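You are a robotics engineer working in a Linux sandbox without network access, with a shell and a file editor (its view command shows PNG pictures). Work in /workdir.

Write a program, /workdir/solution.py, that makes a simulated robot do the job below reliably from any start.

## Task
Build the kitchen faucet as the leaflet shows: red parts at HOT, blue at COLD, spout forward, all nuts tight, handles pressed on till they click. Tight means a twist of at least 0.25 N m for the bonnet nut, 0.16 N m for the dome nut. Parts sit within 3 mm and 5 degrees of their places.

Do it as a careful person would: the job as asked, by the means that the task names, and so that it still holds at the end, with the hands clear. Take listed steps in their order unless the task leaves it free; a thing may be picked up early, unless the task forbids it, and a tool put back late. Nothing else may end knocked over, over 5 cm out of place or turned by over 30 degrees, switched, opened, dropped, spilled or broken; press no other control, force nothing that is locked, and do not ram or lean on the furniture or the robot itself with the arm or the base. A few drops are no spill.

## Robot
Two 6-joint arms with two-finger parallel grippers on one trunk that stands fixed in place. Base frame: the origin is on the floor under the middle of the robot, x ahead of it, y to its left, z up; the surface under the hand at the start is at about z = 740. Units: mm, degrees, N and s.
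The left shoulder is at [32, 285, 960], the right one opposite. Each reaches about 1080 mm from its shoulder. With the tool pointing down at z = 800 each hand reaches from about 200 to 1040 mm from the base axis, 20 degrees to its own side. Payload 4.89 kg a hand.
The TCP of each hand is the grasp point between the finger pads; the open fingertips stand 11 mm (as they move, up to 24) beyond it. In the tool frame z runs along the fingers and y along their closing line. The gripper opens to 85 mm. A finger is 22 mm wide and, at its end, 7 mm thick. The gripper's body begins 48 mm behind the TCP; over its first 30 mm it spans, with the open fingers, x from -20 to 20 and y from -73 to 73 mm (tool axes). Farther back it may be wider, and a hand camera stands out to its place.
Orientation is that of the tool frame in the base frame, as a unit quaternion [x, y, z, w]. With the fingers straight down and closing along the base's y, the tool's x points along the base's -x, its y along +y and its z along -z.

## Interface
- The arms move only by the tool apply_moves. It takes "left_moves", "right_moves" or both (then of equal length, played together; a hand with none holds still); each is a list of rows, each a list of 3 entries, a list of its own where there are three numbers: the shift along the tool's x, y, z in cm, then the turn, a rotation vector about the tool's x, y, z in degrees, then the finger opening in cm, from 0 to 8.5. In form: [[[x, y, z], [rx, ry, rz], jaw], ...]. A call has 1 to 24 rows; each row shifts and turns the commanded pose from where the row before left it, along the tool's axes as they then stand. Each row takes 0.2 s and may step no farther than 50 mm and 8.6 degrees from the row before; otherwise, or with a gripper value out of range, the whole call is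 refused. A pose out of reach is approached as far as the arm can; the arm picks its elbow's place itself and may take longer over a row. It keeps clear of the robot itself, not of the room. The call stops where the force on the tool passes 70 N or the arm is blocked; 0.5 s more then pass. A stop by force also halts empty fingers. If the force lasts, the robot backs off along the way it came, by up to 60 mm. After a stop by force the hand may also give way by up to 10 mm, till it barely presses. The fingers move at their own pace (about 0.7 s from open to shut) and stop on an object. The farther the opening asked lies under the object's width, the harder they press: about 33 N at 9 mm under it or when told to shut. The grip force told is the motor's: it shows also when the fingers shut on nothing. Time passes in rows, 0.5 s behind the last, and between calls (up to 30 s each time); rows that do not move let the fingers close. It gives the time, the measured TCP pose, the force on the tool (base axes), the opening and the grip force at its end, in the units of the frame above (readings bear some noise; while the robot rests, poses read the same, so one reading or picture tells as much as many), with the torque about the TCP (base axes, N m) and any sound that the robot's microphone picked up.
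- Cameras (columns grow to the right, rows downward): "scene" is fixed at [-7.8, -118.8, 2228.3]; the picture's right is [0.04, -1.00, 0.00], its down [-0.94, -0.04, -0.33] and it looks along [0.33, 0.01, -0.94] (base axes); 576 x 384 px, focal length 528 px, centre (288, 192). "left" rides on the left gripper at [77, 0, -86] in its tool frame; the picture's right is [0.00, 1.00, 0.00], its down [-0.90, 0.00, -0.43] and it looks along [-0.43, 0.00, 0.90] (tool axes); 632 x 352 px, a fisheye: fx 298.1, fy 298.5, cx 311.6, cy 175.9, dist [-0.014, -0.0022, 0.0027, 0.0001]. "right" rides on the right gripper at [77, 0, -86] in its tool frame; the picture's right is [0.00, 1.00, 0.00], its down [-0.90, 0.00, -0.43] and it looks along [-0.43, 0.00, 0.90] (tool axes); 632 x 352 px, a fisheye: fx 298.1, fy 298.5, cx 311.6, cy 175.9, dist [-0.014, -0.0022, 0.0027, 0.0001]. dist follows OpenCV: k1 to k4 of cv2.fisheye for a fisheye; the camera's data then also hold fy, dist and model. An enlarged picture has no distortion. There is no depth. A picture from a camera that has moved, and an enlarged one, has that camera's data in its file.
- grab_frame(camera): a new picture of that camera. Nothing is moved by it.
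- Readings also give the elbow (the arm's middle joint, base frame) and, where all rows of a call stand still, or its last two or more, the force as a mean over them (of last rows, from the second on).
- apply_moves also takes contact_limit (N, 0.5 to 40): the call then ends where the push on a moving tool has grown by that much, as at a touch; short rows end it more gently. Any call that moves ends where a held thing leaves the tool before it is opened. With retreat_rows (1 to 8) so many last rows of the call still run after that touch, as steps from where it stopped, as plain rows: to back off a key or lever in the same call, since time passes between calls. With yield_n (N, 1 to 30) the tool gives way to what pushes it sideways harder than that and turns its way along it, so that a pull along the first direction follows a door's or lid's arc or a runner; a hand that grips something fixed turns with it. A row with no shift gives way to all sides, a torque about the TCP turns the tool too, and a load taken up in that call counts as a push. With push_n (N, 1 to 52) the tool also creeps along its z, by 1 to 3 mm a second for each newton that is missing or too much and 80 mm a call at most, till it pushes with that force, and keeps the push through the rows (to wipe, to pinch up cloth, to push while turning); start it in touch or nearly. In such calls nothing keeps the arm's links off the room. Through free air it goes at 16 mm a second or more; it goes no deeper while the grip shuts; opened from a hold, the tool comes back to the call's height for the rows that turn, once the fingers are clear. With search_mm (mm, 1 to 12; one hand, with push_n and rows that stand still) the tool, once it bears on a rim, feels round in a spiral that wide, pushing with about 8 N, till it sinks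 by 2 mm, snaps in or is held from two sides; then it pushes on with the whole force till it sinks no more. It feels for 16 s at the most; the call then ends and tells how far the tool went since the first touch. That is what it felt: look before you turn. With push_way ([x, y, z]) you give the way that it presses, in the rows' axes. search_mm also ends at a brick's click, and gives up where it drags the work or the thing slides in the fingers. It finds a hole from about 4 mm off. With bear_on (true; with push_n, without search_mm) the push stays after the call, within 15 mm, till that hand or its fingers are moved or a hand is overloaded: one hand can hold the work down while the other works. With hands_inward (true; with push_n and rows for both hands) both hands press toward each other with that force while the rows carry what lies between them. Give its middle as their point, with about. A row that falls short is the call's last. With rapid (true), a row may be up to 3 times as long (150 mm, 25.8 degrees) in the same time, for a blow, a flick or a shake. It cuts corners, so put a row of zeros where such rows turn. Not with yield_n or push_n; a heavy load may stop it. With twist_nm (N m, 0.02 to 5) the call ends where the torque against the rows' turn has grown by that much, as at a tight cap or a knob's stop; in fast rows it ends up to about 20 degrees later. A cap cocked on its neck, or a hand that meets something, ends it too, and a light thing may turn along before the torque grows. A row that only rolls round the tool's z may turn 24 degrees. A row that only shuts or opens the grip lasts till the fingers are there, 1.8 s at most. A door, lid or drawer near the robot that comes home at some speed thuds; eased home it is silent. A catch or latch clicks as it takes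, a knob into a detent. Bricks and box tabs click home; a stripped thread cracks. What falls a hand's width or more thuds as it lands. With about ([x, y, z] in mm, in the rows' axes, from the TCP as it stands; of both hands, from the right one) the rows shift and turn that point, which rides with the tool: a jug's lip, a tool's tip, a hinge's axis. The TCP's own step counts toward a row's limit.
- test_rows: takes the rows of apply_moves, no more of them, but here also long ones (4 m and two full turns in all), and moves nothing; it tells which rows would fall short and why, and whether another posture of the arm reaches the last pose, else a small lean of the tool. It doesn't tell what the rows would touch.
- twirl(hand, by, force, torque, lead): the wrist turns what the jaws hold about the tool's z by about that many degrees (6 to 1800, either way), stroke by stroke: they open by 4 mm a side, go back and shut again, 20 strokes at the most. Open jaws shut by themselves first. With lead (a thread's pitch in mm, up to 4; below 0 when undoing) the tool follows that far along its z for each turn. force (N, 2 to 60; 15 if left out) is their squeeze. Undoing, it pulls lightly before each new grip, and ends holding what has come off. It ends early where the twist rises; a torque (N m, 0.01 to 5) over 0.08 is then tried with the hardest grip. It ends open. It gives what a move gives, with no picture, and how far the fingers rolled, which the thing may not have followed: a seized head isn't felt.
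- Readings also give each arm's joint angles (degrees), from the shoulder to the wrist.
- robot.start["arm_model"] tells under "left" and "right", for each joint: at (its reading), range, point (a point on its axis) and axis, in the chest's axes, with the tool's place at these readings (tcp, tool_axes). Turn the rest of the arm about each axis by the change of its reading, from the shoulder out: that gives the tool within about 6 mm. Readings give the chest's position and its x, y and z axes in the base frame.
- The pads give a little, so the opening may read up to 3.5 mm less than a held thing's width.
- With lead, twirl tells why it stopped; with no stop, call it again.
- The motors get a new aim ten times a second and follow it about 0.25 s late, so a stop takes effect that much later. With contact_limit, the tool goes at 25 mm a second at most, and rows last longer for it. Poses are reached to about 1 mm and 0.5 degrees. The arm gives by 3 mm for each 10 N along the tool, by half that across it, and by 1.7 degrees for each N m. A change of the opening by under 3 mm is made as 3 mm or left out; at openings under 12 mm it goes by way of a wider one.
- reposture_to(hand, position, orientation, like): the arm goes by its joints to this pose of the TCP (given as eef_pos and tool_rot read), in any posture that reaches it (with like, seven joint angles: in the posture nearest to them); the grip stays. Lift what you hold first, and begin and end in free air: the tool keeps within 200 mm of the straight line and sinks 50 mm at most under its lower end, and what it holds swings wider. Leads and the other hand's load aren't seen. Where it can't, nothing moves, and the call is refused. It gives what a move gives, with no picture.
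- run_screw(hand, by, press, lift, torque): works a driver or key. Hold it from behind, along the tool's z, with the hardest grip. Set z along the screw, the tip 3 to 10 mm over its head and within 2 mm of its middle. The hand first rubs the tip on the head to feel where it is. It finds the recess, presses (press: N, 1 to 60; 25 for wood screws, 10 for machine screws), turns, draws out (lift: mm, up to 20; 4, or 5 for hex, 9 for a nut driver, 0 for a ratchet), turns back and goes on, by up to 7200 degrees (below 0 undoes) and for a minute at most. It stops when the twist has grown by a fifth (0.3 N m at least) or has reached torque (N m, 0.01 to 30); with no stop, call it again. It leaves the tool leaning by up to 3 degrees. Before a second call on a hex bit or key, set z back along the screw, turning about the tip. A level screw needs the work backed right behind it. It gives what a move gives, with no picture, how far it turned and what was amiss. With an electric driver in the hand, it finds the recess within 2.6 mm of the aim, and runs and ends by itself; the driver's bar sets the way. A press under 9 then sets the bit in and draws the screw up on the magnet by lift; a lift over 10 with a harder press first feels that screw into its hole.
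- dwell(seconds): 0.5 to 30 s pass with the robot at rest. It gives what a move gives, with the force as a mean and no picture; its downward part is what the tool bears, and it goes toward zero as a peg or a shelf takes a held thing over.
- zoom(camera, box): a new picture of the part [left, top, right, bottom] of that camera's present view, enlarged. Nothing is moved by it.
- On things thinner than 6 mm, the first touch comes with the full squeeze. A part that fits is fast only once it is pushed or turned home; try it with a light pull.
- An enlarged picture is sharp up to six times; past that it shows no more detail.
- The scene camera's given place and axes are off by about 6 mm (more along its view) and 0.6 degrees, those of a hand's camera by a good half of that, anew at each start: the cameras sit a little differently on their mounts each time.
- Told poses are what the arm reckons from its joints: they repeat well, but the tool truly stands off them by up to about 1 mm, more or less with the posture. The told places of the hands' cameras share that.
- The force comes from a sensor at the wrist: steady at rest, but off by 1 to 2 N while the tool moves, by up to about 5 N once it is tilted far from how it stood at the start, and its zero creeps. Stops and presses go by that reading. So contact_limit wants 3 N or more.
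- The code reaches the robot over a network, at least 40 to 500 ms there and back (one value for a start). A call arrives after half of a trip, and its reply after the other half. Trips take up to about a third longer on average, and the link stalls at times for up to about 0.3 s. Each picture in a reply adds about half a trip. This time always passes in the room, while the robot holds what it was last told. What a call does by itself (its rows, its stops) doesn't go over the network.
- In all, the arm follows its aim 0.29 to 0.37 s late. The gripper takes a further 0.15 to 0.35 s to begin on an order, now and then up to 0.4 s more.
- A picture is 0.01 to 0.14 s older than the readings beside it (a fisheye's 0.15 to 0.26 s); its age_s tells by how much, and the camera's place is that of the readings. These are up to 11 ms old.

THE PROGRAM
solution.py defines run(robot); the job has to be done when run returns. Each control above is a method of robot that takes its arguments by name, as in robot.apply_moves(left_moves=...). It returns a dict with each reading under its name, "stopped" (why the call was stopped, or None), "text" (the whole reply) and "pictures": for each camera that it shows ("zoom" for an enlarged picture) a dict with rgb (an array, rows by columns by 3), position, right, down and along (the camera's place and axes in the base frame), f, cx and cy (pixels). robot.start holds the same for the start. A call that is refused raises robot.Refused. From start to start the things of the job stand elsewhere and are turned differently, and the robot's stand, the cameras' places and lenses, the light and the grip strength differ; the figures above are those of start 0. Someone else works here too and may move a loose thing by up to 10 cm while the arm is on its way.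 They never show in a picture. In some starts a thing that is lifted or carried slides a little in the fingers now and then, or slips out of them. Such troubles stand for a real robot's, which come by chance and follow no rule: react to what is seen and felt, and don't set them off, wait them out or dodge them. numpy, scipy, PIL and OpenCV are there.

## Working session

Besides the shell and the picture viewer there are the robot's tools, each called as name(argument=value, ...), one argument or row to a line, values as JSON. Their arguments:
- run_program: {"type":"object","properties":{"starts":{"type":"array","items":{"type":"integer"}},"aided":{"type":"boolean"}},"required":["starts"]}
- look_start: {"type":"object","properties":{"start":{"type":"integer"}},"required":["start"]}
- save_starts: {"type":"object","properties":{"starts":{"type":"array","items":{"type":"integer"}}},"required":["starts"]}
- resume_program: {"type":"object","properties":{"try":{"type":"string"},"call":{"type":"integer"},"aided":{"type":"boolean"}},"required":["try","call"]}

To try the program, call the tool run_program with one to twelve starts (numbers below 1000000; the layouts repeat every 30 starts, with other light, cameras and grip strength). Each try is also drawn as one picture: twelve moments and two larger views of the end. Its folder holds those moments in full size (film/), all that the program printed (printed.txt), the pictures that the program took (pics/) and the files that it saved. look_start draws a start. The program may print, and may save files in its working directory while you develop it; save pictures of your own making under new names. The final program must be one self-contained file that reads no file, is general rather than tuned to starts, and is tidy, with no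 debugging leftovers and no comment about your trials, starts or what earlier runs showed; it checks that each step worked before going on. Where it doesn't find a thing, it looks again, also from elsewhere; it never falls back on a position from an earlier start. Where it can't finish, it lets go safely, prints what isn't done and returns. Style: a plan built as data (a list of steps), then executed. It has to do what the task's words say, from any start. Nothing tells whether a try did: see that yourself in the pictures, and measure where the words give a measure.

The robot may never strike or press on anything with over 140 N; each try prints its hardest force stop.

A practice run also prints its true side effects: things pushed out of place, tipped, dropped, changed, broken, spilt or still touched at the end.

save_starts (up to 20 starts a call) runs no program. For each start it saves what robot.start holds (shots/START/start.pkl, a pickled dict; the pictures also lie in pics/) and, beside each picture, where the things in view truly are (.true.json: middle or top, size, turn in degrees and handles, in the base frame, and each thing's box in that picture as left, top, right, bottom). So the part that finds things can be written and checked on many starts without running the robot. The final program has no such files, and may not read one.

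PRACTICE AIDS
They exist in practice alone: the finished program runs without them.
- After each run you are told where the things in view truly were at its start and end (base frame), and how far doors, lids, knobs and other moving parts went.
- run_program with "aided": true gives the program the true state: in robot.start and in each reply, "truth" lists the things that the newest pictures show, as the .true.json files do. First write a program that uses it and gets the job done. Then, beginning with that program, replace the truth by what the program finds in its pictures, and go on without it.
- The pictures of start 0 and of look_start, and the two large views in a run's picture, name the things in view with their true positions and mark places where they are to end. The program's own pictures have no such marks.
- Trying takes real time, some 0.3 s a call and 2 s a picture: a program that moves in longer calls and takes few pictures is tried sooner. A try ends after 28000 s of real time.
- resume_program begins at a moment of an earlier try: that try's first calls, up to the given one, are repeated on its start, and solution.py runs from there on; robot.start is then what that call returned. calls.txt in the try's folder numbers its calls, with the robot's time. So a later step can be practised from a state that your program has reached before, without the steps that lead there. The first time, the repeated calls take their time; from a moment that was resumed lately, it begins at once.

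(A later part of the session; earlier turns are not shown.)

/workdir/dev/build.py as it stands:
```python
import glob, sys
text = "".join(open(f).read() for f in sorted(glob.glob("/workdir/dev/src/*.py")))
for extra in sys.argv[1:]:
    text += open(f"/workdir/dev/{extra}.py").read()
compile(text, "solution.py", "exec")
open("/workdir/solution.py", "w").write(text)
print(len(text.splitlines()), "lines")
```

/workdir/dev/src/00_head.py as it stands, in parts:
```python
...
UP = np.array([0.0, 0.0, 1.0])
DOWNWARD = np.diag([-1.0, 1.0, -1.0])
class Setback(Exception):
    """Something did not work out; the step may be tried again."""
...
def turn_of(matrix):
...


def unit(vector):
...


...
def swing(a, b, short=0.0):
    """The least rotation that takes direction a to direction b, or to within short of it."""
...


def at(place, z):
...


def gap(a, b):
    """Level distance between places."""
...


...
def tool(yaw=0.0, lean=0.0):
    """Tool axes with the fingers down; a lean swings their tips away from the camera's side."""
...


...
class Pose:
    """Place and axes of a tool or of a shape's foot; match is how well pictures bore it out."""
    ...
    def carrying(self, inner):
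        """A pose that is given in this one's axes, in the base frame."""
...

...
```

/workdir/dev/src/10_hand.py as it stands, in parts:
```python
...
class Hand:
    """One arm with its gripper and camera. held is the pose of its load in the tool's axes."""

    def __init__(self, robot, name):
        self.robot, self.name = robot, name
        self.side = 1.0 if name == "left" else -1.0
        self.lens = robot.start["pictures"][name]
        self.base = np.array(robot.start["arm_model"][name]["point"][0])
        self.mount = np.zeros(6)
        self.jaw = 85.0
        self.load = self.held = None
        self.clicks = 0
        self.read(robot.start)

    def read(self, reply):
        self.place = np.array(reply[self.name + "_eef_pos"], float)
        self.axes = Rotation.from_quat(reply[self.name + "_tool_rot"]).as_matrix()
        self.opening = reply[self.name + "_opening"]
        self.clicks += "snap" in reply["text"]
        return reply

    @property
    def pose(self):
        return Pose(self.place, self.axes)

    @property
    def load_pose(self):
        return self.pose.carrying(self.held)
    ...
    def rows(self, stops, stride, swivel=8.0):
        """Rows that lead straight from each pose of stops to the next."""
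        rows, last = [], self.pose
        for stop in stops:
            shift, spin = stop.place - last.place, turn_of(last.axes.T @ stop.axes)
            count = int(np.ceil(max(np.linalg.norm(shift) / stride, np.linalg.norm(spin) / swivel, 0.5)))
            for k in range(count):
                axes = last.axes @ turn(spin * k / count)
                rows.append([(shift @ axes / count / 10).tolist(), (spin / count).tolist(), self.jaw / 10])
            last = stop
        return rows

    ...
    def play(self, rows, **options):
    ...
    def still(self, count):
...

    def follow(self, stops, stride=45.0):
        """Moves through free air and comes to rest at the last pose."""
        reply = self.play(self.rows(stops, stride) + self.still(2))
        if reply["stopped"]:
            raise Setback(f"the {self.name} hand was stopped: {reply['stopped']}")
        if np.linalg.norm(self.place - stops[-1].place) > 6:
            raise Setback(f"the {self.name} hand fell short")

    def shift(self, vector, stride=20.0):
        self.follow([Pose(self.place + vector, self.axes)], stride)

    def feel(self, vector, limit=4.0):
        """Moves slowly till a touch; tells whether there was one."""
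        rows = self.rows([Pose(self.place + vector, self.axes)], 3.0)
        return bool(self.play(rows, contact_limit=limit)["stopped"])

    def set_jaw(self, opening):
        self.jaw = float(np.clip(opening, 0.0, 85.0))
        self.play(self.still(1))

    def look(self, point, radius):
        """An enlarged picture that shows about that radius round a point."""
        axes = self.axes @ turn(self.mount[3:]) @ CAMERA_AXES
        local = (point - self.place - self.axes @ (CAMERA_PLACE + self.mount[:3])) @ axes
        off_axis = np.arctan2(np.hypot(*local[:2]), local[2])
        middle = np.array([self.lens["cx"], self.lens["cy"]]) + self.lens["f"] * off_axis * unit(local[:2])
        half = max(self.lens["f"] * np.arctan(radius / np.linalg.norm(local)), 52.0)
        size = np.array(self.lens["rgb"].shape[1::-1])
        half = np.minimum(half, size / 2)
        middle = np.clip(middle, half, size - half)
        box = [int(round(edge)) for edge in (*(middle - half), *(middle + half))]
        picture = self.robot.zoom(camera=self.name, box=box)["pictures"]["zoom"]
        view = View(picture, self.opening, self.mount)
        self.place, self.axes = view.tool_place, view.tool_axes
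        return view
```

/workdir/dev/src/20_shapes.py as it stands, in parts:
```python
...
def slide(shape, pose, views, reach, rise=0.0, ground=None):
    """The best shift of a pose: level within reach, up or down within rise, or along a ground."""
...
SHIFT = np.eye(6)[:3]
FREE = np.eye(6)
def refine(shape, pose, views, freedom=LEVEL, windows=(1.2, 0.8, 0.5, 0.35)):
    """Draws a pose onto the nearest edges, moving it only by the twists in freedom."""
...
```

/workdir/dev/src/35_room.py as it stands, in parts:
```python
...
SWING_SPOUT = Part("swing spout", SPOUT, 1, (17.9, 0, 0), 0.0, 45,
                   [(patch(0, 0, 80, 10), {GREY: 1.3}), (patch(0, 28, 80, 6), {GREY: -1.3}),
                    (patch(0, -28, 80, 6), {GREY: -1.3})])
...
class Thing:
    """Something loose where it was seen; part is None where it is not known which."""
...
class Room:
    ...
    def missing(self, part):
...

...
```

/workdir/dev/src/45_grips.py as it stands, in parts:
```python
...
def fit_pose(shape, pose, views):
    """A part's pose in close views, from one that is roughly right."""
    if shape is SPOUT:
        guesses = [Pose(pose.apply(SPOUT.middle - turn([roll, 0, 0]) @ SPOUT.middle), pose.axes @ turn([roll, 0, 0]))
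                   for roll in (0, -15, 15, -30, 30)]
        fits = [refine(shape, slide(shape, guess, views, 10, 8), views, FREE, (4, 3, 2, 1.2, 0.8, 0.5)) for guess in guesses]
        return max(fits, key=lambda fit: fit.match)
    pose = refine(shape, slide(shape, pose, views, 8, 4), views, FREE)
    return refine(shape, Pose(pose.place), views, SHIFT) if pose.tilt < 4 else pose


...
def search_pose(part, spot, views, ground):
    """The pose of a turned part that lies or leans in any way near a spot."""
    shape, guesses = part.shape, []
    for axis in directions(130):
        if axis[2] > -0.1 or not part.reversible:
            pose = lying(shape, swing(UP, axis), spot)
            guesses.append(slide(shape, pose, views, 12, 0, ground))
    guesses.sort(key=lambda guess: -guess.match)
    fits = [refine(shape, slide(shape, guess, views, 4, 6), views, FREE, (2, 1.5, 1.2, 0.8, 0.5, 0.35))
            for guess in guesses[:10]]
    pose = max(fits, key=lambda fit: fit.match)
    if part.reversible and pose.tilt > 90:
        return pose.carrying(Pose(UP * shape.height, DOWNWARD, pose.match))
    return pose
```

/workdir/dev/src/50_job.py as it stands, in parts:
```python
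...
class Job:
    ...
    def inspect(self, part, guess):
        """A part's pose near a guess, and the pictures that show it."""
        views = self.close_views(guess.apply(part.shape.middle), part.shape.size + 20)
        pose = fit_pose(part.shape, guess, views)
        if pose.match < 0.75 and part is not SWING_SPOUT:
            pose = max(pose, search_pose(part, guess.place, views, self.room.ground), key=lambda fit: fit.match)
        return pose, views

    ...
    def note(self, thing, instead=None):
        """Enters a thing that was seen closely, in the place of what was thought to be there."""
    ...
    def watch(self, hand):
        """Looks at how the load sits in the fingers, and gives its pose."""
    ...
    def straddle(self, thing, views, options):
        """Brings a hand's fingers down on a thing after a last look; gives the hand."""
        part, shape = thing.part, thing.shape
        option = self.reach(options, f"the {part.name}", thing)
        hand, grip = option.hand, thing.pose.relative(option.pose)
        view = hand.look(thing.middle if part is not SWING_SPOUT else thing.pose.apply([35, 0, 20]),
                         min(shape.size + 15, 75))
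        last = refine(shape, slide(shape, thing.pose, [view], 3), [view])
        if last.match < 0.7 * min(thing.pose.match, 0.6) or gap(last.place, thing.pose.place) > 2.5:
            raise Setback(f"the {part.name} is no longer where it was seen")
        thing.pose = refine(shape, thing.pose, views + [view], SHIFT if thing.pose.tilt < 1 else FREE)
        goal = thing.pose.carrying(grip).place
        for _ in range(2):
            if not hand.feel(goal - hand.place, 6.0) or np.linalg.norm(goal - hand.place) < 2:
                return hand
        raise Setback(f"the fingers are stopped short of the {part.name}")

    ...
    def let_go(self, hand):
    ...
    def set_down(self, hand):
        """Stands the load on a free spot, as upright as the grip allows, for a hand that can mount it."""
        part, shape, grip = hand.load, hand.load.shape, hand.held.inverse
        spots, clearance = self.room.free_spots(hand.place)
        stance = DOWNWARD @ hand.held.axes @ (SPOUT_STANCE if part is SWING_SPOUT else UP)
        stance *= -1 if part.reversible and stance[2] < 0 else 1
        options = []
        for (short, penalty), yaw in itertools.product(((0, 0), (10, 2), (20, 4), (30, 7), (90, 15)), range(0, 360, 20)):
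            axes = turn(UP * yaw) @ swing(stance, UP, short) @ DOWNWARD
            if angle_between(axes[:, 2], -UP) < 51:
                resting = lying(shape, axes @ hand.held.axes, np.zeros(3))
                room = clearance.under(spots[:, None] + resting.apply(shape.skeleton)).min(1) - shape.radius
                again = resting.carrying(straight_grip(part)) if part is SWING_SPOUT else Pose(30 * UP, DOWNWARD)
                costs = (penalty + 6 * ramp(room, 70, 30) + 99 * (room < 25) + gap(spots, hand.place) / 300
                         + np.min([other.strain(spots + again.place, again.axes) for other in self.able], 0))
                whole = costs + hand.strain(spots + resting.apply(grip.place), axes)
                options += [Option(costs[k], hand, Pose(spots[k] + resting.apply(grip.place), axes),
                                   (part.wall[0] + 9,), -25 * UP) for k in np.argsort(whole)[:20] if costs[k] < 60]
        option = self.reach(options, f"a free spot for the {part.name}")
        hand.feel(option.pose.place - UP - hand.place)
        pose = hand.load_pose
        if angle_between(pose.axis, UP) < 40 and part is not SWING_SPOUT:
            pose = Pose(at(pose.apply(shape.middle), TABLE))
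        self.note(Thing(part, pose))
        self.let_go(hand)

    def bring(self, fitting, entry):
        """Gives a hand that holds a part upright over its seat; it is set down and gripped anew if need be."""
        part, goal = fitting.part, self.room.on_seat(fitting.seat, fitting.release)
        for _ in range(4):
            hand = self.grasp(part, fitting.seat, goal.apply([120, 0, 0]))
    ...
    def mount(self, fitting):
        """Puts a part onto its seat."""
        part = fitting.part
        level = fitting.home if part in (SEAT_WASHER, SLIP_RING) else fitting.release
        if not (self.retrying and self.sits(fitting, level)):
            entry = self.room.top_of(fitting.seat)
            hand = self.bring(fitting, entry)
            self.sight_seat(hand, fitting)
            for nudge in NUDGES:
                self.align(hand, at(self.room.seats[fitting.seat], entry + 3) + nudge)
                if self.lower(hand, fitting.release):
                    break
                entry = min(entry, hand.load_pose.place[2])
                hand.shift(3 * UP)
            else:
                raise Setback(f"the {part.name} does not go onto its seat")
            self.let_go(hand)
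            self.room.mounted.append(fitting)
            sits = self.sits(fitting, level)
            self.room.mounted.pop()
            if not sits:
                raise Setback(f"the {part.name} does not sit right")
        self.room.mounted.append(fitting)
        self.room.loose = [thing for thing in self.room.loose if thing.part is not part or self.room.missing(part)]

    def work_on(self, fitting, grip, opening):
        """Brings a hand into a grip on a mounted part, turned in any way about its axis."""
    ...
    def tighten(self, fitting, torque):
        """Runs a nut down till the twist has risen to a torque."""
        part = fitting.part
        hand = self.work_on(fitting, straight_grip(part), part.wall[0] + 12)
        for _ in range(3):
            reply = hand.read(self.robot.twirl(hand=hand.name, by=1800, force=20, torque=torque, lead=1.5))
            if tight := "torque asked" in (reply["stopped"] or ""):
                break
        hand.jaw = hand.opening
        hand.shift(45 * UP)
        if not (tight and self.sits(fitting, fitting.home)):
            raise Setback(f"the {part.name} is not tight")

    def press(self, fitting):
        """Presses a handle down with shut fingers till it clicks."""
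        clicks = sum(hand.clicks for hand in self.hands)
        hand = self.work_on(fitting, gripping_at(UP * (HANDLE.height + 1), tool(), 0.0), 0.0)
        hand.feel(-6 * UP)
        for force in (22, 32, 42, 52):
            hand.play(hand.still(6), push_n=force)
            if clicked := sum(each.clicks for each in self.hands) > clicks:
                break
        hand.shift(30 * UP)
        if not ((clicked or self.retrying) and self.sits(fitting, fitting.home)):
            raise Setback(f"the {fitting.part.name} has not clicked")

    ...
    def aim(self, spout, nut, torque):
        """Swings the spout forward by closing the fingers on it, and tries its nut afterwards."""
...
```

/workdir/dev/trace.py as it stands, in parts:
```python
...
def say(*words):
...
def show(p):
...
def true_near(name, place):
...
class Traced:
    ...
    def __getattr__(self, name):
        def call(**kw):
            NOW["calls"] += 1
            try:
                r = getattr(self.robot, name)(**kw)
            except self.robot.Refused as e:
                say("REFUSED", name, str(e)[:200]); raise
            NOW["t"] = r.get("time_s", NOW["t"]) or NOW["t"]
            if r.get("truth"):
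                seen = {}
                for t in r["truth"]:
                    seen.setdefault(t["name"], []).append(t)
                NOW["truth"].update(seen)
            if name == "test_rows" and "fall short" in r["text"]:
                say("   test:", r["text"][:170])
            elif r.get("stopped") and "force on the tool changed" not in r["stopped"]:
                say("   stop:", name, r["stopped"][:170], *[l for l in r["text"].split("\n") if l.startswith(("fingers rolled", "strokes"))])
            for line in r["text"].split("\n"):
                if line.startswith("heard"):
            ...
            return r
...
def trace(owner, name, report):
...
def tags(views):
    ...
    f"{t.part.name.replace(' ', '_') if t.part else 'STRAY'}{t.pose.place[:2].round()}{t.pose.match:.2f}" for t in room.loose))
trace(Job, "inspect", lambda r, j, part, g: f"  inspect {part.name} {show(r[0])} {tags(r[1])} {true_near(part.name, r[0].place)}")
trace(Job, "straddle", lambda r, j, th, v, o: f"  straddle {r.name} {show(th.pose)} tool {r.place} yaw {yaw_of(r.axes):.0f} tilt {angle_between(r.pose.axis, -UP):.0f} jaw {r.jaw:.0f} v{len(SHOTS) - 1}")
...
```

```bash
cd /workdir; cut -c1-190 runs/017_start0/printed.txt | head -150
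```

```text
[0s c0] == look over the table
[51s c38]   chart body[548.  -6.]1.10 board[382.  60.]0.74 rest[ 622. -428.]0.81 leaflet[682.  26.]1.01 | swing_spout[ 673. -426.]0.70 hot_handle[ 370. -358.]1.18 cold_handle[440. 306.]1.07 
[51s c38] == calibrate the left camera
[99s c63]   mount [-500. -100. 1003.  -24.  -31.   20.] from 9 
[99s c63] == calibrate the right camera
[143s c89]   mount [ -11.   58. -304.   12.    9.   38.] from 9 
[143s c89] == chart the table
[143s c89]   chart body[552.  -6.]1.10 board[388.  60.]0.83 rest[ 622. -428.]0.80 leaflet[688.  26.]1.05 | swing_spout[ 667. -428.]0.69 hot_handle[ 370. -358.]1.19 cold_handle[446. 308.]1.12
[143s c89] == mount the seat washer at HOT
[167s c97]    fit [649.5 276.6 739.8] tilt 0.0 m 0.93 v30,31 
[167s c97]   inspect seat washer [649.5 276.6 739.8] tilt 0.0 m 0.93 v30,31 true [649.0, 276.0, 743.0] tilt 0 
[176s c101]   straddle left [649.5 276.6 739.9] tilt 0.0 m 0.96 tool [649.8 276.4 766.5] yaw -60 tilt 0 jaw 33 v32 
[178s c103]   grasp open 17.9 held [-0.2  0.  26.9] m 0.97 slant 0 able ['left', 'right'] 
[185s c108]   seat [553.3  94.1 790. ] yaw -76 v34 
[187s c110]    watch [552.7  94.1 817.1] tilt 0.2 m 0.95 held [-0.1  0.1 26.9] v35 
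[189s c112]    watch [553.5  94.2 816.9] tilt 0.2 m 0.96 held [-0.1  0.1 26.9] v36 
[191s c113]   lower ok [553.5  93.6 811.7] 
[199s c121]   sits True true [553.0, 94.0, 797.0] tilt 0 
[199s c121] == mount the seat washer at COLD
[212s c128]    fit [ 422.8 -232.3  740.6] tilt 0.0 m 0.96 v39,40 
[212s c128]   inspect seat washer [ 422.8 -232.3  740.6] tilt 0.0 m 0.96 v39,40 true [422.0, -232.0, 743.0] tilt 0 
[219s c132]   straddle right [ 422.7 -232.3  740.6] tilt 0.0 m 0.96 tool [ 423.  -232.8  767.7] yaw 60 tilt 0 jaw 33 v41 
[220s c134]   grasp open 17.9 held [-0.1  0.2 27.1] m 0.95 slant 0 able ['left', 'right'] 
[227s c139]   seat [ 547.5 -106.6  790. ] yaw 74 v43 
[229s c141]    watch [ 547.3 -106.2  817.3] tilt 0.3 m 0.93 held [-0.1  0.1 27.1] v44 
[231s c143]    watch [ 547.5 -106.5  817.1] tilt 0.4 m 0.93 held [-0.1  0.1 27.1] v45 
[233s c144]   lower ok [ 547.7 -106.2  810.9] 
[241s c152]   sits True true [547.0, -106.0, 797.0] tilt 0 
[241s c152] == mount the hot cartridge at HOT
[248s c158]    fit [ 449.1 -298.9  739.9] tilt 0.0 m 0.69 v48,49 
[248s c158]    search [ 449.2 -299.   739.9] tilt 0.3 m 0.70 
[248s c158]   inspect hot cartridge [ 449.2 -299.   739.9] tilt 0.3 m 0.70 v48,49 true [448.0, -299.0, 763.0] tilt 0 
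[258s c162]   straddle right [ 449.1 -299.   740. ] tilt 0.3 m 0.73 tool [ 449.5 -298.2  784.1] yaw 75 tilt 0 jaw 28 v50 
[260s c164]   grasp open 13.7 held [-0.1  0.2 44.1] m 0.90 slant 0 able ['left', 'right'] 
[268s c169]   seat [553.4  93.4 790. ] yaw 118 v52 
[270s c171]    watch [553.2  92.9 817.2] tilt 0.1 m 0.91 held [-0.2  0.3 44.1] v53 
[272s c173]    watch [553.5  93.9 817. ] tilt 0.1 m 0.92 held [-0.2  0.2 44.1] v54 
[274s c175]    watch [553.3  92.8 816.6] tilt 0.4 m 0.93 held [-0.2  0.2 44.1] v55 
[277s c177]    watch [553.6  93.6 817.5] tilt 0.1 m 0.92 held [-0.2  0.3 44.1] v56 
[279s c178]   lower ok [553.9  93.8 800.3] 
[287s c186]    fit [553.9  93.9 800.2] tilt 0.0 m 0.73 v57,58 
[287s c186]   sits True true [553.0, 94.0, 823.0] tilt 0 
[287s c186] == mount the cold cartridge at COLD
[302s c194]    fit [434.  389.2 738.9] tilt 0.0 m 0.72 v59,60 
[302s c194]    search [434.  389.2 738.9] tilt 0.1 m 0.72 
[302s c194]   inspect cold cartridge [434.  389.2 738.9] tilt 0.0 m 0.72 v59,60 true [433.0, 389.0, 763.0] tilt 0 
[311s c198]   straddle left [434.  389.2 738.6] tilt 0.0 m 0.74 tool [435.5 389.2 782.6] yaw 15 tilt 0 jaw 28 v61 
[313s c200]   grasp open 14.1 held [ 1.1 -0.  44.1] m 0.84 slant 0 able ['left', 'right'] 
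[322s c205]   seat [ 547.4 -106.2  790. ] yaw -32 v63 
[325s c207]    watch [ 547.6 -106.1  816.8] tilt 0.1 m 0.86 held [ 1.1  0.  44.1] v64 
[327s c208]   lower ok [ 547.8 -107.   800.2] 
[335s c216]    fit [ 547.6 -106.2  799.9] tilt 0.0 m 0.79 v65,66 
[335s c216]   sits True true [547.0, -107.0, 823.0] tilt 0 
[335s c216] == mount the bonnet nut at HOT
[343s c222]    fit [386.5 233.1 739.4] tilt 0.0 m 0.71 v67,68 
[343s c222]    search [386.4 233.1 739.4] tilt 0.2 m 0.72 
[343s c222]   inspect bonnet nut [386.4 233.1 739.4] tilt 0.2 m 0.72 v67,68 true [386.0, 233.0, 747.0] tilt 0 
[354s c226]   straddle left [386.4 233.1 739.5] tilt 0.2 m 0.79 tool [386.9 232.3 766.3] yaw -45 tilt 0 jaw 53 v69 
[356s c228]   grasp open 38.8 held [ 0.2 -0.  27. ] m 0.88 slant 0 able ['left', 'right'] 
[363s c233]   seat [553.6  94.6 800. ] yaw -62 v71 
[365s c235]    watch [553.3  94.8 847.8] tilt 0.5 m 0.92 held [ 0.2 -0.  27. ] v72 
[370s c236]   lower ok [552.8  94.1 809.7] 
[378s c244]    fit [553.3  94.1 808.8] tilt 0.0 m 0.75 v73,74 
[378s c244]   sits True true [553.0, 94.0, 817.0] tilt 0 
[378s c244] == tighten the bonnet nut at HOT
[383s c250]    fit [553.4  94.  809. ] tilt 0.0 m 0.78 v75,76 
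[389s c254]   straddle left [553.3  94.  808.9] tilt 0.0 m 0.81 tool [553.3  93.5 836.7] yaw -60 tilt 0 jaw 51 v77 
[482s c256]    stop: twirl the twist at the wrist rose to the torque asked for fingers rolled: 82.0 strokes: 3
[489s c263]    fit [553.3  94.  804.7] tilt 0.0 m 0.80 v78,79 
[489s c263]   sits True true [553.0, 94.0, 812.0] tilt 0 
[489s c263] == mount the bonnet nut at COLD
[502s c270]    fit [ 356.9 -141.7  740.9] tilt 0.0 m 0.73 v80,81 
[502s c270]    search [ 356.9 -141.6  740.9] tilt 0.6 m 0.73 
[502s c270]   inspect bonnet nut [ 356.9 -141.6  740.9] tilt 0.6 m 0.73 v80,81 true [356.0, -142.0, 747.0] tilt 0 
[512s c274]   straddle right [ 356.7 -141.7  740.2] tilt 0.6 m 0.72 tool [ 358.  -141.8  767.1] yaw 45 tilt 0 jaw 53 v82 
[514s c276]   grasp open 38.4 held [ 0.8  0.2 27.1] m 0.83 slant 0 able ['left', 'right'] 
[521s c281]   seat [ 547.7 -106.6  800. ] yaw 43 v84 
[524s c283]    watch [ 547.8 -106.7  848.1] tilt 0.1 m 0.82 held [ 0.9  0.2 27.1] v85 
[528s c284]   lower ok [ 548.1 -106.3  810.1] 
[536s c292]    fit [ 547.9 -106.5  809.3] tilt 0.0 m 0.70 v86,87 
[536s c292]   sits True true [547.0, -106.0, 817.0] tilt 0 
[536s c292] == tighten the bonnet nut at COLD
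[542s c298]    fit [ 547.7 -106.5  810. ] tilt 0.0 m 0.73 v88,89 
[548s c302]   straddle right [ 547.7 -106.5  810. ] tilt 0.0 m 0.75 tool [ 548.2 -106.7  836.9] yaw 45 tilt 0 jaw 51 v90 
[638s c304]    stop: twirl the twist at the wrist rose to the torque asked for fingers rolled: 1.0 strokes: 2
[645s c311]    fit [ 547.8 -106.5  805. ] tilt 0.0 m 0.71 v91,92 
[645s c311]   sits True true [547.0, -106.0, 812.0] tilt 0 
[645s c311] == mount the valve cover at HOT
[657s c318]    fit [539.9 250.1 739.6] tilt 0.0 m 0.86 v93,94 
[657s c318]   inspect valve cover [539.9 250.1 739.6] tilt 0.0 m 0.86 v93,94 true [539.0, 249.0, 758.0] tilt 0 
[665s c322]   straddle left [539.9 250.1 739.7] tilt 0.0 m 0.87 tool [539.6 248.4 775.5] yaw -60 tilt 0 jaw 63 v95 
[668s c324]   grasp open 49.8 held [ 0.7 -0.  36. ] m 0.88 slant 0 able ['left', 'right'] 
[674s c329]   seat [553.3  93.9 804.7] yaw -76 v97 
[677s c331]    watch [553.2  94.5 847.9] tilt 0.3 m 0.79 held [ 0.7 -0.  36. ] v98 
[679s c333]    watch [553.4  93.5 847.7] tilt 0.2 m 0.79 held [ 0.7 -0.  36. ] v99 
[681s c335]    watch [553.6  94.3 848.3] tilt 0.2 m 0.82 held [ 0.7 -0.  36. ] v100 
[686s c336]   lower ok [554.   93.4 790.3] 
[695s c344]    fit [554.3  94.3 789.8] tilt 0.0 m 0.76 v101,102 
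[695s c344]   sits True true [554.0, 94.0, 808.0] tilt 0 
[695s c344] == mount the valve cover at COLD
[710s c351]    fit [ 737.8 -255.   740.9] tilt 0.0 m 0.81 v103,104 
[710s c351]   inspect valve cover [ 737.8 -255.   740.9] tilt 0.0 m 0.81 v103,104 true [737.0, -255.0, 758.0] tilt 0 
[720s c355]   straddle right [ 737.6 -255.1  740.5] tilt 0.0 m 0.74 tool [ 737.7 -255.5  776.8] yaw 60 tilt 0 jaw 63 v105 
[722s c357]   grasp open 49.0 held [ 0.   0.1 36.8] m 0.82 slant 0 able ['left', 'right'] 
[730s c362]   seat [ 547.9 -106.4  804.7] yaw 73 v107 
[732s c364]    watch [ 548.1 -106.8  848. ] tilt 0.1 m 0.74 held [ 0.1  0.1 36.8] v108 
[734s c366]    watch [ 548.3 -106.1  847.4] tilt 0.1 m 0.77 held [ 0.1  0.1 36.8] v109 
[736s c368]    watch [ 547.1 -106.9  848.3] tilt 0.1 m 0.78 held [ 0.1  0.1 36.8] v110 
[738s c370]    watch [ 548.  -106.8  848.3] tilt 0.1 m 0.77 held [ 0.1  0.1 36.8] v111 
[744s c371]   lower ok [ 548.  -106.1  790.1] 
[752s c379]    fit [ 548.2 -105.8  790.2] tilt 0.0 m 0.74 v112,113 
[752s c379]   sits True true [547.0, -106.0, 808.0] tilt 0 
[752s c379] == mount the hot handle at HOT
[760s c385]    fit [ 368.6 -357.6  740.9] tilt 0.0 m 0.79 v114,115 
[760s c385]   inspect hot handle [ 368.6 -357.6  740.9] tilt 0.0 m 0.79 v114,115 true [368.0, -357.0, 753.0] tilt 0 
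[768s c389]   straddle right [ 368.6 -357.6  740.6] tilt 0.0 m 0.81 tool [ 368.6 -358.2  769.8] yaw 45 tilt 0 jaw 59 v116 
[770s c391]   grasp open 44.8 held [-0.2  0.2 29.2] m 0.75 slant 0 able ['left', 'right'] 
[778s c396]   seat [553.9  94.1 800. ] yaw 89 v118 
[781s c398]    watch [553.6  93.6 848.3] tilt 0.3 m 0.79 held [-0.2  0.2 29.2] v119 
[783s c400]    watch [553.8  94.5 847.6] tilt 0.4 m 0.76 held [-0.2  0.2 29.2] v120 
[785s c401]   lower ok [553.7  94.4 833.8] 
[794s c409]    fit [554.2  94.4 833.4] tilt 0.0 m 0.71 v121,122 
[794s c409]   sits True true [553.0, 94.0, 846.0] tilt 0 
[794s c409] == press the hot handle at HOT
[799s c415]    fit [554.1  94.3 833.7] tilt 0.0 m 0.73 v123,124 
[805s c419]   straddle right [554.1  94.2 833.7] tilt 0.0 m 0.74 tool [554.   93.7 885.3] yaw 90 tilt 0 jaw 0 v125 
[808s c421]     heard: snap
press the hot handle at HOT: the right hand fell short
[868s c465]   chart body[550.  -6.]1.11 board[388.  60.]0.82 rest[ 622. -428.]0.80 leaflet[686.  28.]1.03 | swing_spout[ 669. -428.]0.70 cold_handle[446. 308.]1.13 slip_ring[386.  96.]1.00 s
[881s c471]    fit [554.1  94.1 832.1] tilt 0.0 m 0.73 v138,139 
[887s c475]   straddle right [554.1  94.2 832.1] tilt 0.0 m 0.75 tool [554.8  94.4 884.5] yaw 0 tilt 0 jaw 0 v140 
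press the hot handle at HOT: the right hand fell short
[955s c524]   chart body[552.  -6.]1.12 board[388.  60.]0.79 rest[ 622. -430.]0.80 leaflet[688.  28.]1.09 | swing_spout[ 675. -426.]0.73 cold_handle[446. 306.]1.08 slip_ring[386.  96.]0.99 s
[968s c530]    fit [554.2  94.1 832. ] tilt 0.0 m 0.73 v153,154 
[974s c534]   straddle right [554.2  94.1 831.9] tilt 0.0 m 0.75 tool [555.   94.2 883.8] yaw -0 tilt 0 jaw 0 v155 
press the hot handle at HOT: the right hand fell short
[1043s c583]   chart body[552.  -6.]1.12 board[388.  60.]0.82 rest[ 622. -428.]0.80 leaflet[686.  28.]1.03 | swing_spout[ 669. -427.]0.70 cold_handle[446. 308.]1.13 slip_ring[386.  96.]1.00 
[1056s c589]    fit [554.3  94.4 831.8] tilt 0.0 m 0.74 v168,169 
[1062s c593]   straddle right [554.2  94.3 831.8] tilt 0.0 m 0.77 tool [554.1  94.7 884.1] yaw -0 tilt 0 jaw 0 v170 
press the hot handle at HOT: the right hand fell short
[1130s c642]   chart body[552.  -6.]1.12 board[388.  60.]0.82 rest[ 622. -428.]0.80 leaflet[688.  26.]1.05 | swing_spout[ 669. -429.]0.69 cold_handle[446. 308.]1.13 slip_ring[386.  96.]0.99 
[1143s c648]    fit [554.3  94.1 831.7] tilt 0.0 m 0.69 v183,184 
[1149s c652]   straddle right [554.2  94.2 831.7] tilt 0.0 m 0.77 tool [555.   93.5 883.5] yaw 0 tilt 0 jaw 0 v185 
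press the hot handle at HOT: the right hand fell short
[1217s c701]   chart body[552.  -6.]1.12 board[386.  60.]0.79 rest[ 622. -430.]0.80 leaflet[688.  28.]1.09 | swing_spout[ 674. -426.]0.75 cold_handle[446. 306.]1.07 slip_ring[386.  96.]0.99 
[1230s c707]    fit [554.3  94.3 831.8] tilt 0.0 m 0.72 v198,199 
[1236s c711]   straddle right [554.3  94.3 831.8] tilt 0.0 m 0.76 tool [554.5  93.7 882.8] yaw -0 tilt 0 jaw 0 v200 
press the hot handle at HOT: the right hand fell short
Not done: press the hot handle at HOT; mount the cold handle at COLD; press the cold handle at COLD; mount the slip ring at POST; clear the way for the spout; mount the swing spout at POST; 
[1258s c723] end; real 1365 cpu 90 pictures 201
```

```bash
cd /workdir; cat runs/013_start0/solution.py | cut -c1-200 | head -40; cut -c1-160 runs/013_start0/printed.txt | head -40; head -2 runs/010_start0/printed.txt
```

```text
import sys, os, re, time
sys.path.insert(0,'/workdir/dev')
from core import *
def run(robot):
    L,R=Hand(robot,'left'),Hand(robot,'right')
    _,(things,M,S)=pickle.load(open('/workdir/runs/010_start0/log.pkl','rb'))
    for H in (L,R): H.mount=M[H.name]
    R.move([430,-430,1080],tool()); H=L; X=S['left',0]
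    def meas(what,goal):
        v=H.look(X+[0,0,20],25); p=refine(VALVE,slide(VALVE,Pose(X),[v],3),[v])
        print(what.ljust(10),'read',H.place-goal,'cam',v.tool_place-goal,'true',(v.tool_place-(p.place-X)-goal)[:2],'rot',turn_of(H.axes@tool().T),turn_of(v.tool_axes@tool().T))
        return v
    goal=at(X,900); H.move(goal+[0,0,40],tool()); H.move(goal,tool()); meas('arrive',goal)
    for d in ([.3,0,0],[.3,0,0],[.3,0,0],[-.3,0,0],[-.3,0,0],[-.3,0,0],[0,.3,0],[0,.3,0],[0,-.3,0],[0,-.3,0],[0,0,0]):
        H.play([[(np.array(d)@H.axes/10).tolist(),[0,0,0],8.5]]+H.still(2)); meas(str(d),goal)
    for k in range(2):
        for z,o in ((885,dict(stride=3,contact_limit=4)),(870,dict(stride=3,contact_limit=4)),(855,dict(stride=3,contact_limit=4)),(900,{}),(855,dict(stride=10)),(900,{})):
            H.play([[[0,0,(goal[2]-z)/10/10],[0,0,0],8.5]]*10+([] if 'contact_limit' in o else H.still(2)),**{k:v for k,v in o.items() if k!='stride'}); goal=at(X,z); meas(f'z{z} {len(o)}',goal)
    L.move(at(L.place,950)); L.move([380,520,1080],tool())
    H=R; H.move([490,-6,950],tool())
    for yaw in (60,120,170):
        H.move(H.place,tool(yaw)); print(yaw,H.reply['right_joint angles'],H.reply['right joints allow a turn about the tool\'s z of'] if 'right joints allow a turn about the tool\'s z of' in H.reply 
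    print(robot.test_rows(right_moves=[[[0,0,0],[0,0,-20],8.5]]*6))
    print(robot.test_rows(right_moves=[[[0,0,30],[0,0,0],8.5],[[-90,0,0],[0,0,170],8.5]]))
arrive     read [0.38 0.71 0.3 ] cam [0.25 1.28 0.35] true [-0.16  1.7 ] rot [-0.11  0.    0.  ] [-0.05 -0.11  0.04]
[0.3, 0, 0] read [0.28 0.71 0.3 ] cam [0.15 1.39 0.35] true [-0.17  1.71] rot [-0.11  0.    0.  ] [-0.05 -0.11  0.04]
[0.3, 0, 0] read [1.08 0.81 0.  ] cam [0.96 1.57 0.36] true [0.81 1.72] rot [-0.11  0.    0.  ] [-0.05 -0.12  0.03]
[0.3, 0, 0] read [1.08 0.81 0.  ] cam [0.96 1.57 0.36] true [0.81 1.71] rot [-0.11  0.    0.  ] [-0.05 -0.12  0.03]
[-0.3, 0, 0] read [1.08 0.81 0.  ] cam [0.96 1.57 0.36] true [0.82 1.72] rot [-0.11  0.    0.  ] [-0.05 -0.12  0.03]
[-0.3, 0, 0] read [1.08 0.81 0.  ] cam [0.96 1.57 0.36] true [0.81 1.72] rot [-0.11  0.    0.  ] [-0.05 -0.12  0.03]
[-0.3, 0, 0] read [0.08 0.71 0.6 ] cam [0.15 1.45 0.45] true [-0.21  1.69] rot [-0.11  0.    0.  ] [-0.07 -0.11  0.04]
[0, 0.3, 0] read [0.08 0.81 0.5 ] cam [0.15 1.45 0.45] true [-0.21  1.69] rot [-0.11  0.    0.  ] [-0.07 -0.11  0.04]
[0, 0.3, 0] read [0.08 0.81 0.5 ] cam [0.15 1.45 0.45] true [-0.2   1.68] rot [-0.11  0.    0.  ] [-0.07 -0.11  0.04]
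[0, -0.3, 0] read [0.08 0.81 0.6 ] cam [0.15 1.46 0.45] true [-0.21  1.69] rot [-0.11  0.    0.  ] [-0.07 -0.11  0.04]
[0, -0.3, 0] read [0.08 0.81 0.5 ] cam [0.15 1.46 0.45] true [-0.2   1.68] rot [-0.11  0.    0.  ] [-0.07 -0.11  0.04]
[0, 0, 0]  read [0.08 0.81 0.6 ] cam [0.15 1.45 0.45] true [-0.22  1.68] rot [-0.11  0.    0.  ] [-0.07 -0.11  0.04]
z885 2     read [-0.02  0.71  0.  ] cam [-0.24  1.37  0.06] true [-0.43  1.65] rot [-0.11  0.    0.  ] [-0.06 -0.12  0.05]
z870 2     read [0.08 0.41 0.4 ] cam [-0.06  1.06  0.54] true [-0.11  1.33] rot [-0.11  0.    0.  ] [-0.06 -0.11  0.03]
z855 2     read [-0.22  0.31  0.3 ] cam [0.04 0.97 0.14] true [-0.08  1.28] rot [-0.11  0.    0.  ] [-0.06 -0.11  0.04]
z900 0     read [-0.02  0.21  0.4 ] cam [0.06 1.   0.46] true [-0.31  1.13] rot [-0.11  0.    0.  ] [-0.05 -0.12  0.04]
z855 1     read [-0.12  0.21  0.2 ] cam [-0.07  0.88  0.34] true [-0.1   0.98] rot [-0.11  0.    0.  ] [-0.05 -0.1   0.03]
z900 0     read [-0.12  0.71  0.3 ] cam [-0.33  1.35  0.47] true [-0.58  1.69] rot [-0.11  0.    0.  ] [-0.06 -0.13  0.03]
z885 2     read [0.28 0.71 0.1 ] cam [0.23 1.46 0.13] true [0.06 1.7 ] rot [-0.11  0.    0.  ] [-0.06 -0.1   0.03]
z870 2     read [0.48 0.51 0.5 ] cam [0.64 1.15 0.64] true [0.23 1.47] rot [-0.11  0.    0.  ] [-0.07 -0.11  0.04]
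z855 2     read [0.28 0.71 0.1 ] cam [ 0.03  1.08 -0.06] true [0.26 1.37] rot [-0.11  0.    0.  ] [-0.06 -0.1   0.04]
z900 0     read [0.38 0.31 0.3 ] cam [0.04 1.2  0.24] true [-0.1   1.32] rot [-0.11  0.    0.  ] [-0.05 -0.11  0.05]
z855 1     read [-0.02  0.21  0.3 ] cam [0.05 1.08 0.55] true [-0.23  1.17] rot [-0.11  0.    0.  ] [-0.05 -0.11  0.04]
z900 0     read [0.08 0.21 0.1 ] cam [0.26 0.7  0.16] true [-0.28  1.07] rot [-0.11  0.    0.  ] [-0.05 -0.12  0.04]
60 [31.0, 17.7, 0.0, 98.4, 116.1, 90.0, -29.3] [200.0, -140.0]
120 [31.0, 17.7, 0.0, 98.3, 115.9, 90.0, -88.9] [260.0, -80.0]
170 [30.9, 17.6, 0.0, 98.4, 116.1, 89.8, -139.2] [310.0, -30.0]
{'stopped': None, 'text': 'right hand would fall short: row 2, 3, 4, 5, 6 (row 2: joint 6 at its end (1 is at the shoulder); short by 1.0 mm and 4.0 degrees; an
{'stopped': None, 'text': "right hand would fall short: row 2 (row 2: the arm would meet the robot's body; short by 637.0 mm and 120.0 degrees; no clear posture
left 9 [-5.09 -1.08  9.99 -0.22 -0.3   0.09] 0.139 [502.21  94.83 776.  ] [ 495.3  -103.85  776.  ]
left 0 [552.92  94.19 790.  ] 0.98 [552.9   93.21 790.1 ]
```

```bash
cd /workdir; python3 - <<'E'
def sub(p,*pairs):
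    p='/workdir/dev/src/'+p; s=open(p).read()
    for a,b in pairs:
        assert s.count(a)==1,(p,a,s.count(a))
        s=s.replace(a,b)
    open(p,'w').write(s)
sub('10_hand.py',
('''    """One arm with its gripper and camera. held is the pose of its load in the tool's axes."""''',
'''    """One arm with its gripper and camera.

    aim: the pose that it was last told, about which the joints' steps scatter the tool.
    held: the pose of its load in the tool's axes.
    """'''),
('''        self.clicks += "snap" in reply["text"]
        return reply
''','''        self.clicks += "snap" in reply["text"]
        self.aim = self.pose
        return reply

    def expect(self, aim):
        """Takes a pose for the aim unless the readings speak against it."""
        if np.linalg.norm(aim.place - self.place) < 2.5 and np.linalg.norm(turn_of(aim.axes.T @ self.axes)) < 0.6:
            self.aim = aim
'''),
('''        rows, last = [], self.pose
''','''        rows, last = [], self.aim
'''),
('''    def follow(self, stops, stride=45.0):
        """Moves through free air and comes to rest at the last pose."""
        reply = self.play(self.rows(stops, stride) + self.still(2))
        if reply["stopped"]:
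            raise Setback(f"the {self.name} hand was stopped: {reply['stopped']}")
        if np.linalg.norm(self.place - stops[-1].place) > 6:
            raise Setback(f"the {self.name} hand fell short")

    def shift(self, vector, stride=20.0):
        self.follow([Pose(self.place + vector, self.axes)], stride)

    def feel(self, vector, limit=4.0):
        """Moves slowly till a touch; tells whether there was one."""
        rows = self.rows([Pose(self.place + vector, self.axes)], 3.0)
        return bool(self.play(rows, contact_limit=limit)["stopped"])

    def set_jaw(self, opening):
        self.jaw = float(np.clip(opening, 0.0, 85.0))
        self.play(self.still(1))
''','''    def follow(self, stops, stride=45.0, leeway=6.0):
        """Moves through free air and comes to rest at the last pose."""
        reply = self.play(self.rows(stops, stride) + self.still(2))
        if reply["stopped"]:
            raise Setback(f"the {self.name} hand was stopped: {reply['stopped']}")
        if np.linalg.norm(self.place - stops[-1].place) > leeway:
            raise Setback(f"the {self.name} hand fell short")
        self.expect(stops[-1])

    def shift(self, vector):
        self.follow([Pose(self.aim.place + vector, self.aim.axes)], 15.0, leeway=25.0)

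    def feel(self, vector, limit=4.0):
        """Moves slowly till a touch; tells whether there was one."""
        start, way = self.aim, unit(vector)
        touched = self.play(self.rows([Pose(start.place + vector, start.axes)], 3.0), contact_limit=limit)["stopped"]
        self.expect(Pose(start.place + (way * (way @ (self.place - start.place)) if touched else vector), start.axes))
        return bool(touched)

    def set_jaw(self, opening):
        aim, self.jaw = self.aim, float(np.clip(opening, 0.0, 85.0))
        self.play(self.still(1))
        self.expect(aim)
'''),
('''        self.place, self.axes = view.tool_place, view.tool_axes
''','''        self.place, self.axes = view.tool_place, view.tool_axes
        self.aim = Pose(0.6 * self.aim.place + 0.4 * self.place, self.axes)
'''))
sub('45_grips.py',
('''    pose = refine(shape, slide(shape, pose, views, 8, 4), views, FREE)
    return refine(shape, Pose(pose.place), views, SHIFT) if pose.tilt < 4 else pose
''','''    return squared(shape, refine(shape, slide(shape, pose, views, 8, 4), views, FREE), views)


def squared(shape, pose, views):
    """A turned part's pose, made upright if it nearly is."""
    return refine(shape, Pose(pose.place), views, SHIFT) if pose.tilt < 3 else pose
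'''),
('''        return pose.carrying(Pose(UP * shape.height, DOWNWARD, pose.match))
    return pose
''','''        pose = pose.carrying(Pose(UP * shape.height, DOWNWARD, pose.match))
    return squared(shape, pose, views)
'''))
sub('50_job.py',
('pose.match < 0.75 and part is not SWING_SPOUT','pose.match < 0.68 and part is not SWING_SPOUT'),
('hand.feel(goal - hand.place, 6.0)','hand.feel(goal - hand.aim.place, 6.0)'),
('hand.feel(option.pose.place - UP - hand.place)','hand.feel(option.runup - UP)'),
('''        pose = hand.load_pose
        for _ in range(4):
            goal = Pose(place, swing(pose.axis, UP) @ pose.axes).carrying(hand.held.inverse)
            hand.follow([Pose(at(goal.place, max(goal.place[2] + 3, hand.place[2] - 12)), goal.axes), goal], 12.0)
            pose = self.watch(hand)
            if gap(pose.place, place) < 0.4 and pose.tilt < 2:
                return
''','''        for count in range(4):
            pose = self.watch(hand) if count else hand.load_pose
            goal = Pose(place, swing(pose.axis, UP) @ pose.axes).carrying(hand.held.inverse)
            hand.follow([Pose(at(goal.place, max(goal.place[2], hand.place[2] - 12)), goal.axes), goal], 12.0)
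            if count and gap(pose.place, place) < 1.0 and pose.tilt < 2:
                return
'''),
('''            self.let_go(hand)
            self.room.mounted.append(fitting)
            sits = self.sits(fitting, level)
            self.room.mounted.pop()
            if not sits:
''','''            self.note(Thing(part, hand.load_pose))
            self.let_go(hand)
            if not self.sits(fitting, level):
'''),
('''        self.room.loose = [thing for thing in self.room.loose if thing.part is not part or self.room.missing(part)]
''','''        self.room.loose = [thing for thing in self.room.loose if thing.part is not part
                           or self.room.missing(part) and gap(thing.middle, self.room.seats[fitting.seat]) > 20]
'''),
('''        hand.shift(30 * UP)
''','''        hand.shift(45 * UP)
'''))
p='/workdir/dev/trace.py'; s=open(p).read()
s=s.replace('''elif r.get("stopped") and "force on the tool changed" not in r["stopped"]:
                say("   stop:", name, r["stopped"][:170],''','''elif name == "twirl" or r.get("stopped") and "force on the tool changed" not in r["stopped"]:
                say("   stop:", name, str(r["stopped"])[:170],''')
s=s.replace('''trace(Job, "inspect", lambda r, j, part, g: f"  inspect {part.name} {show(r[0])} {tags(r[1])} {true_near(part.name, r[0].place)}")''','''trace(Job, "inspect", lambda r, j, part, g: true_near(part.name, r[0].place) and f"  inspect {true_near(part.name, r[0].place)}")''')
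open(p,'w').write(s)
E
cat > dev/edit.py <<'E'
def sub(p,*pairs):
    p=p if p.startswith('/') else '/workdir/dev/src/'+p; s=open(p).read()
    for a,b in pairs:
        assert s.count(a)==1,(p,a,s.count(a))
        s=s.replace(a,b)
    open(p,'w').write(s)
E
python3 dev/build.py trace; grep -n "twirl" runs/017_start0/calls.txt
```

```text
1787 lines
255:255 456.9 s twirl
256:256 482.2 s twirl
303:303 615.2 s twirl
304:304 637.9 s twirl
```

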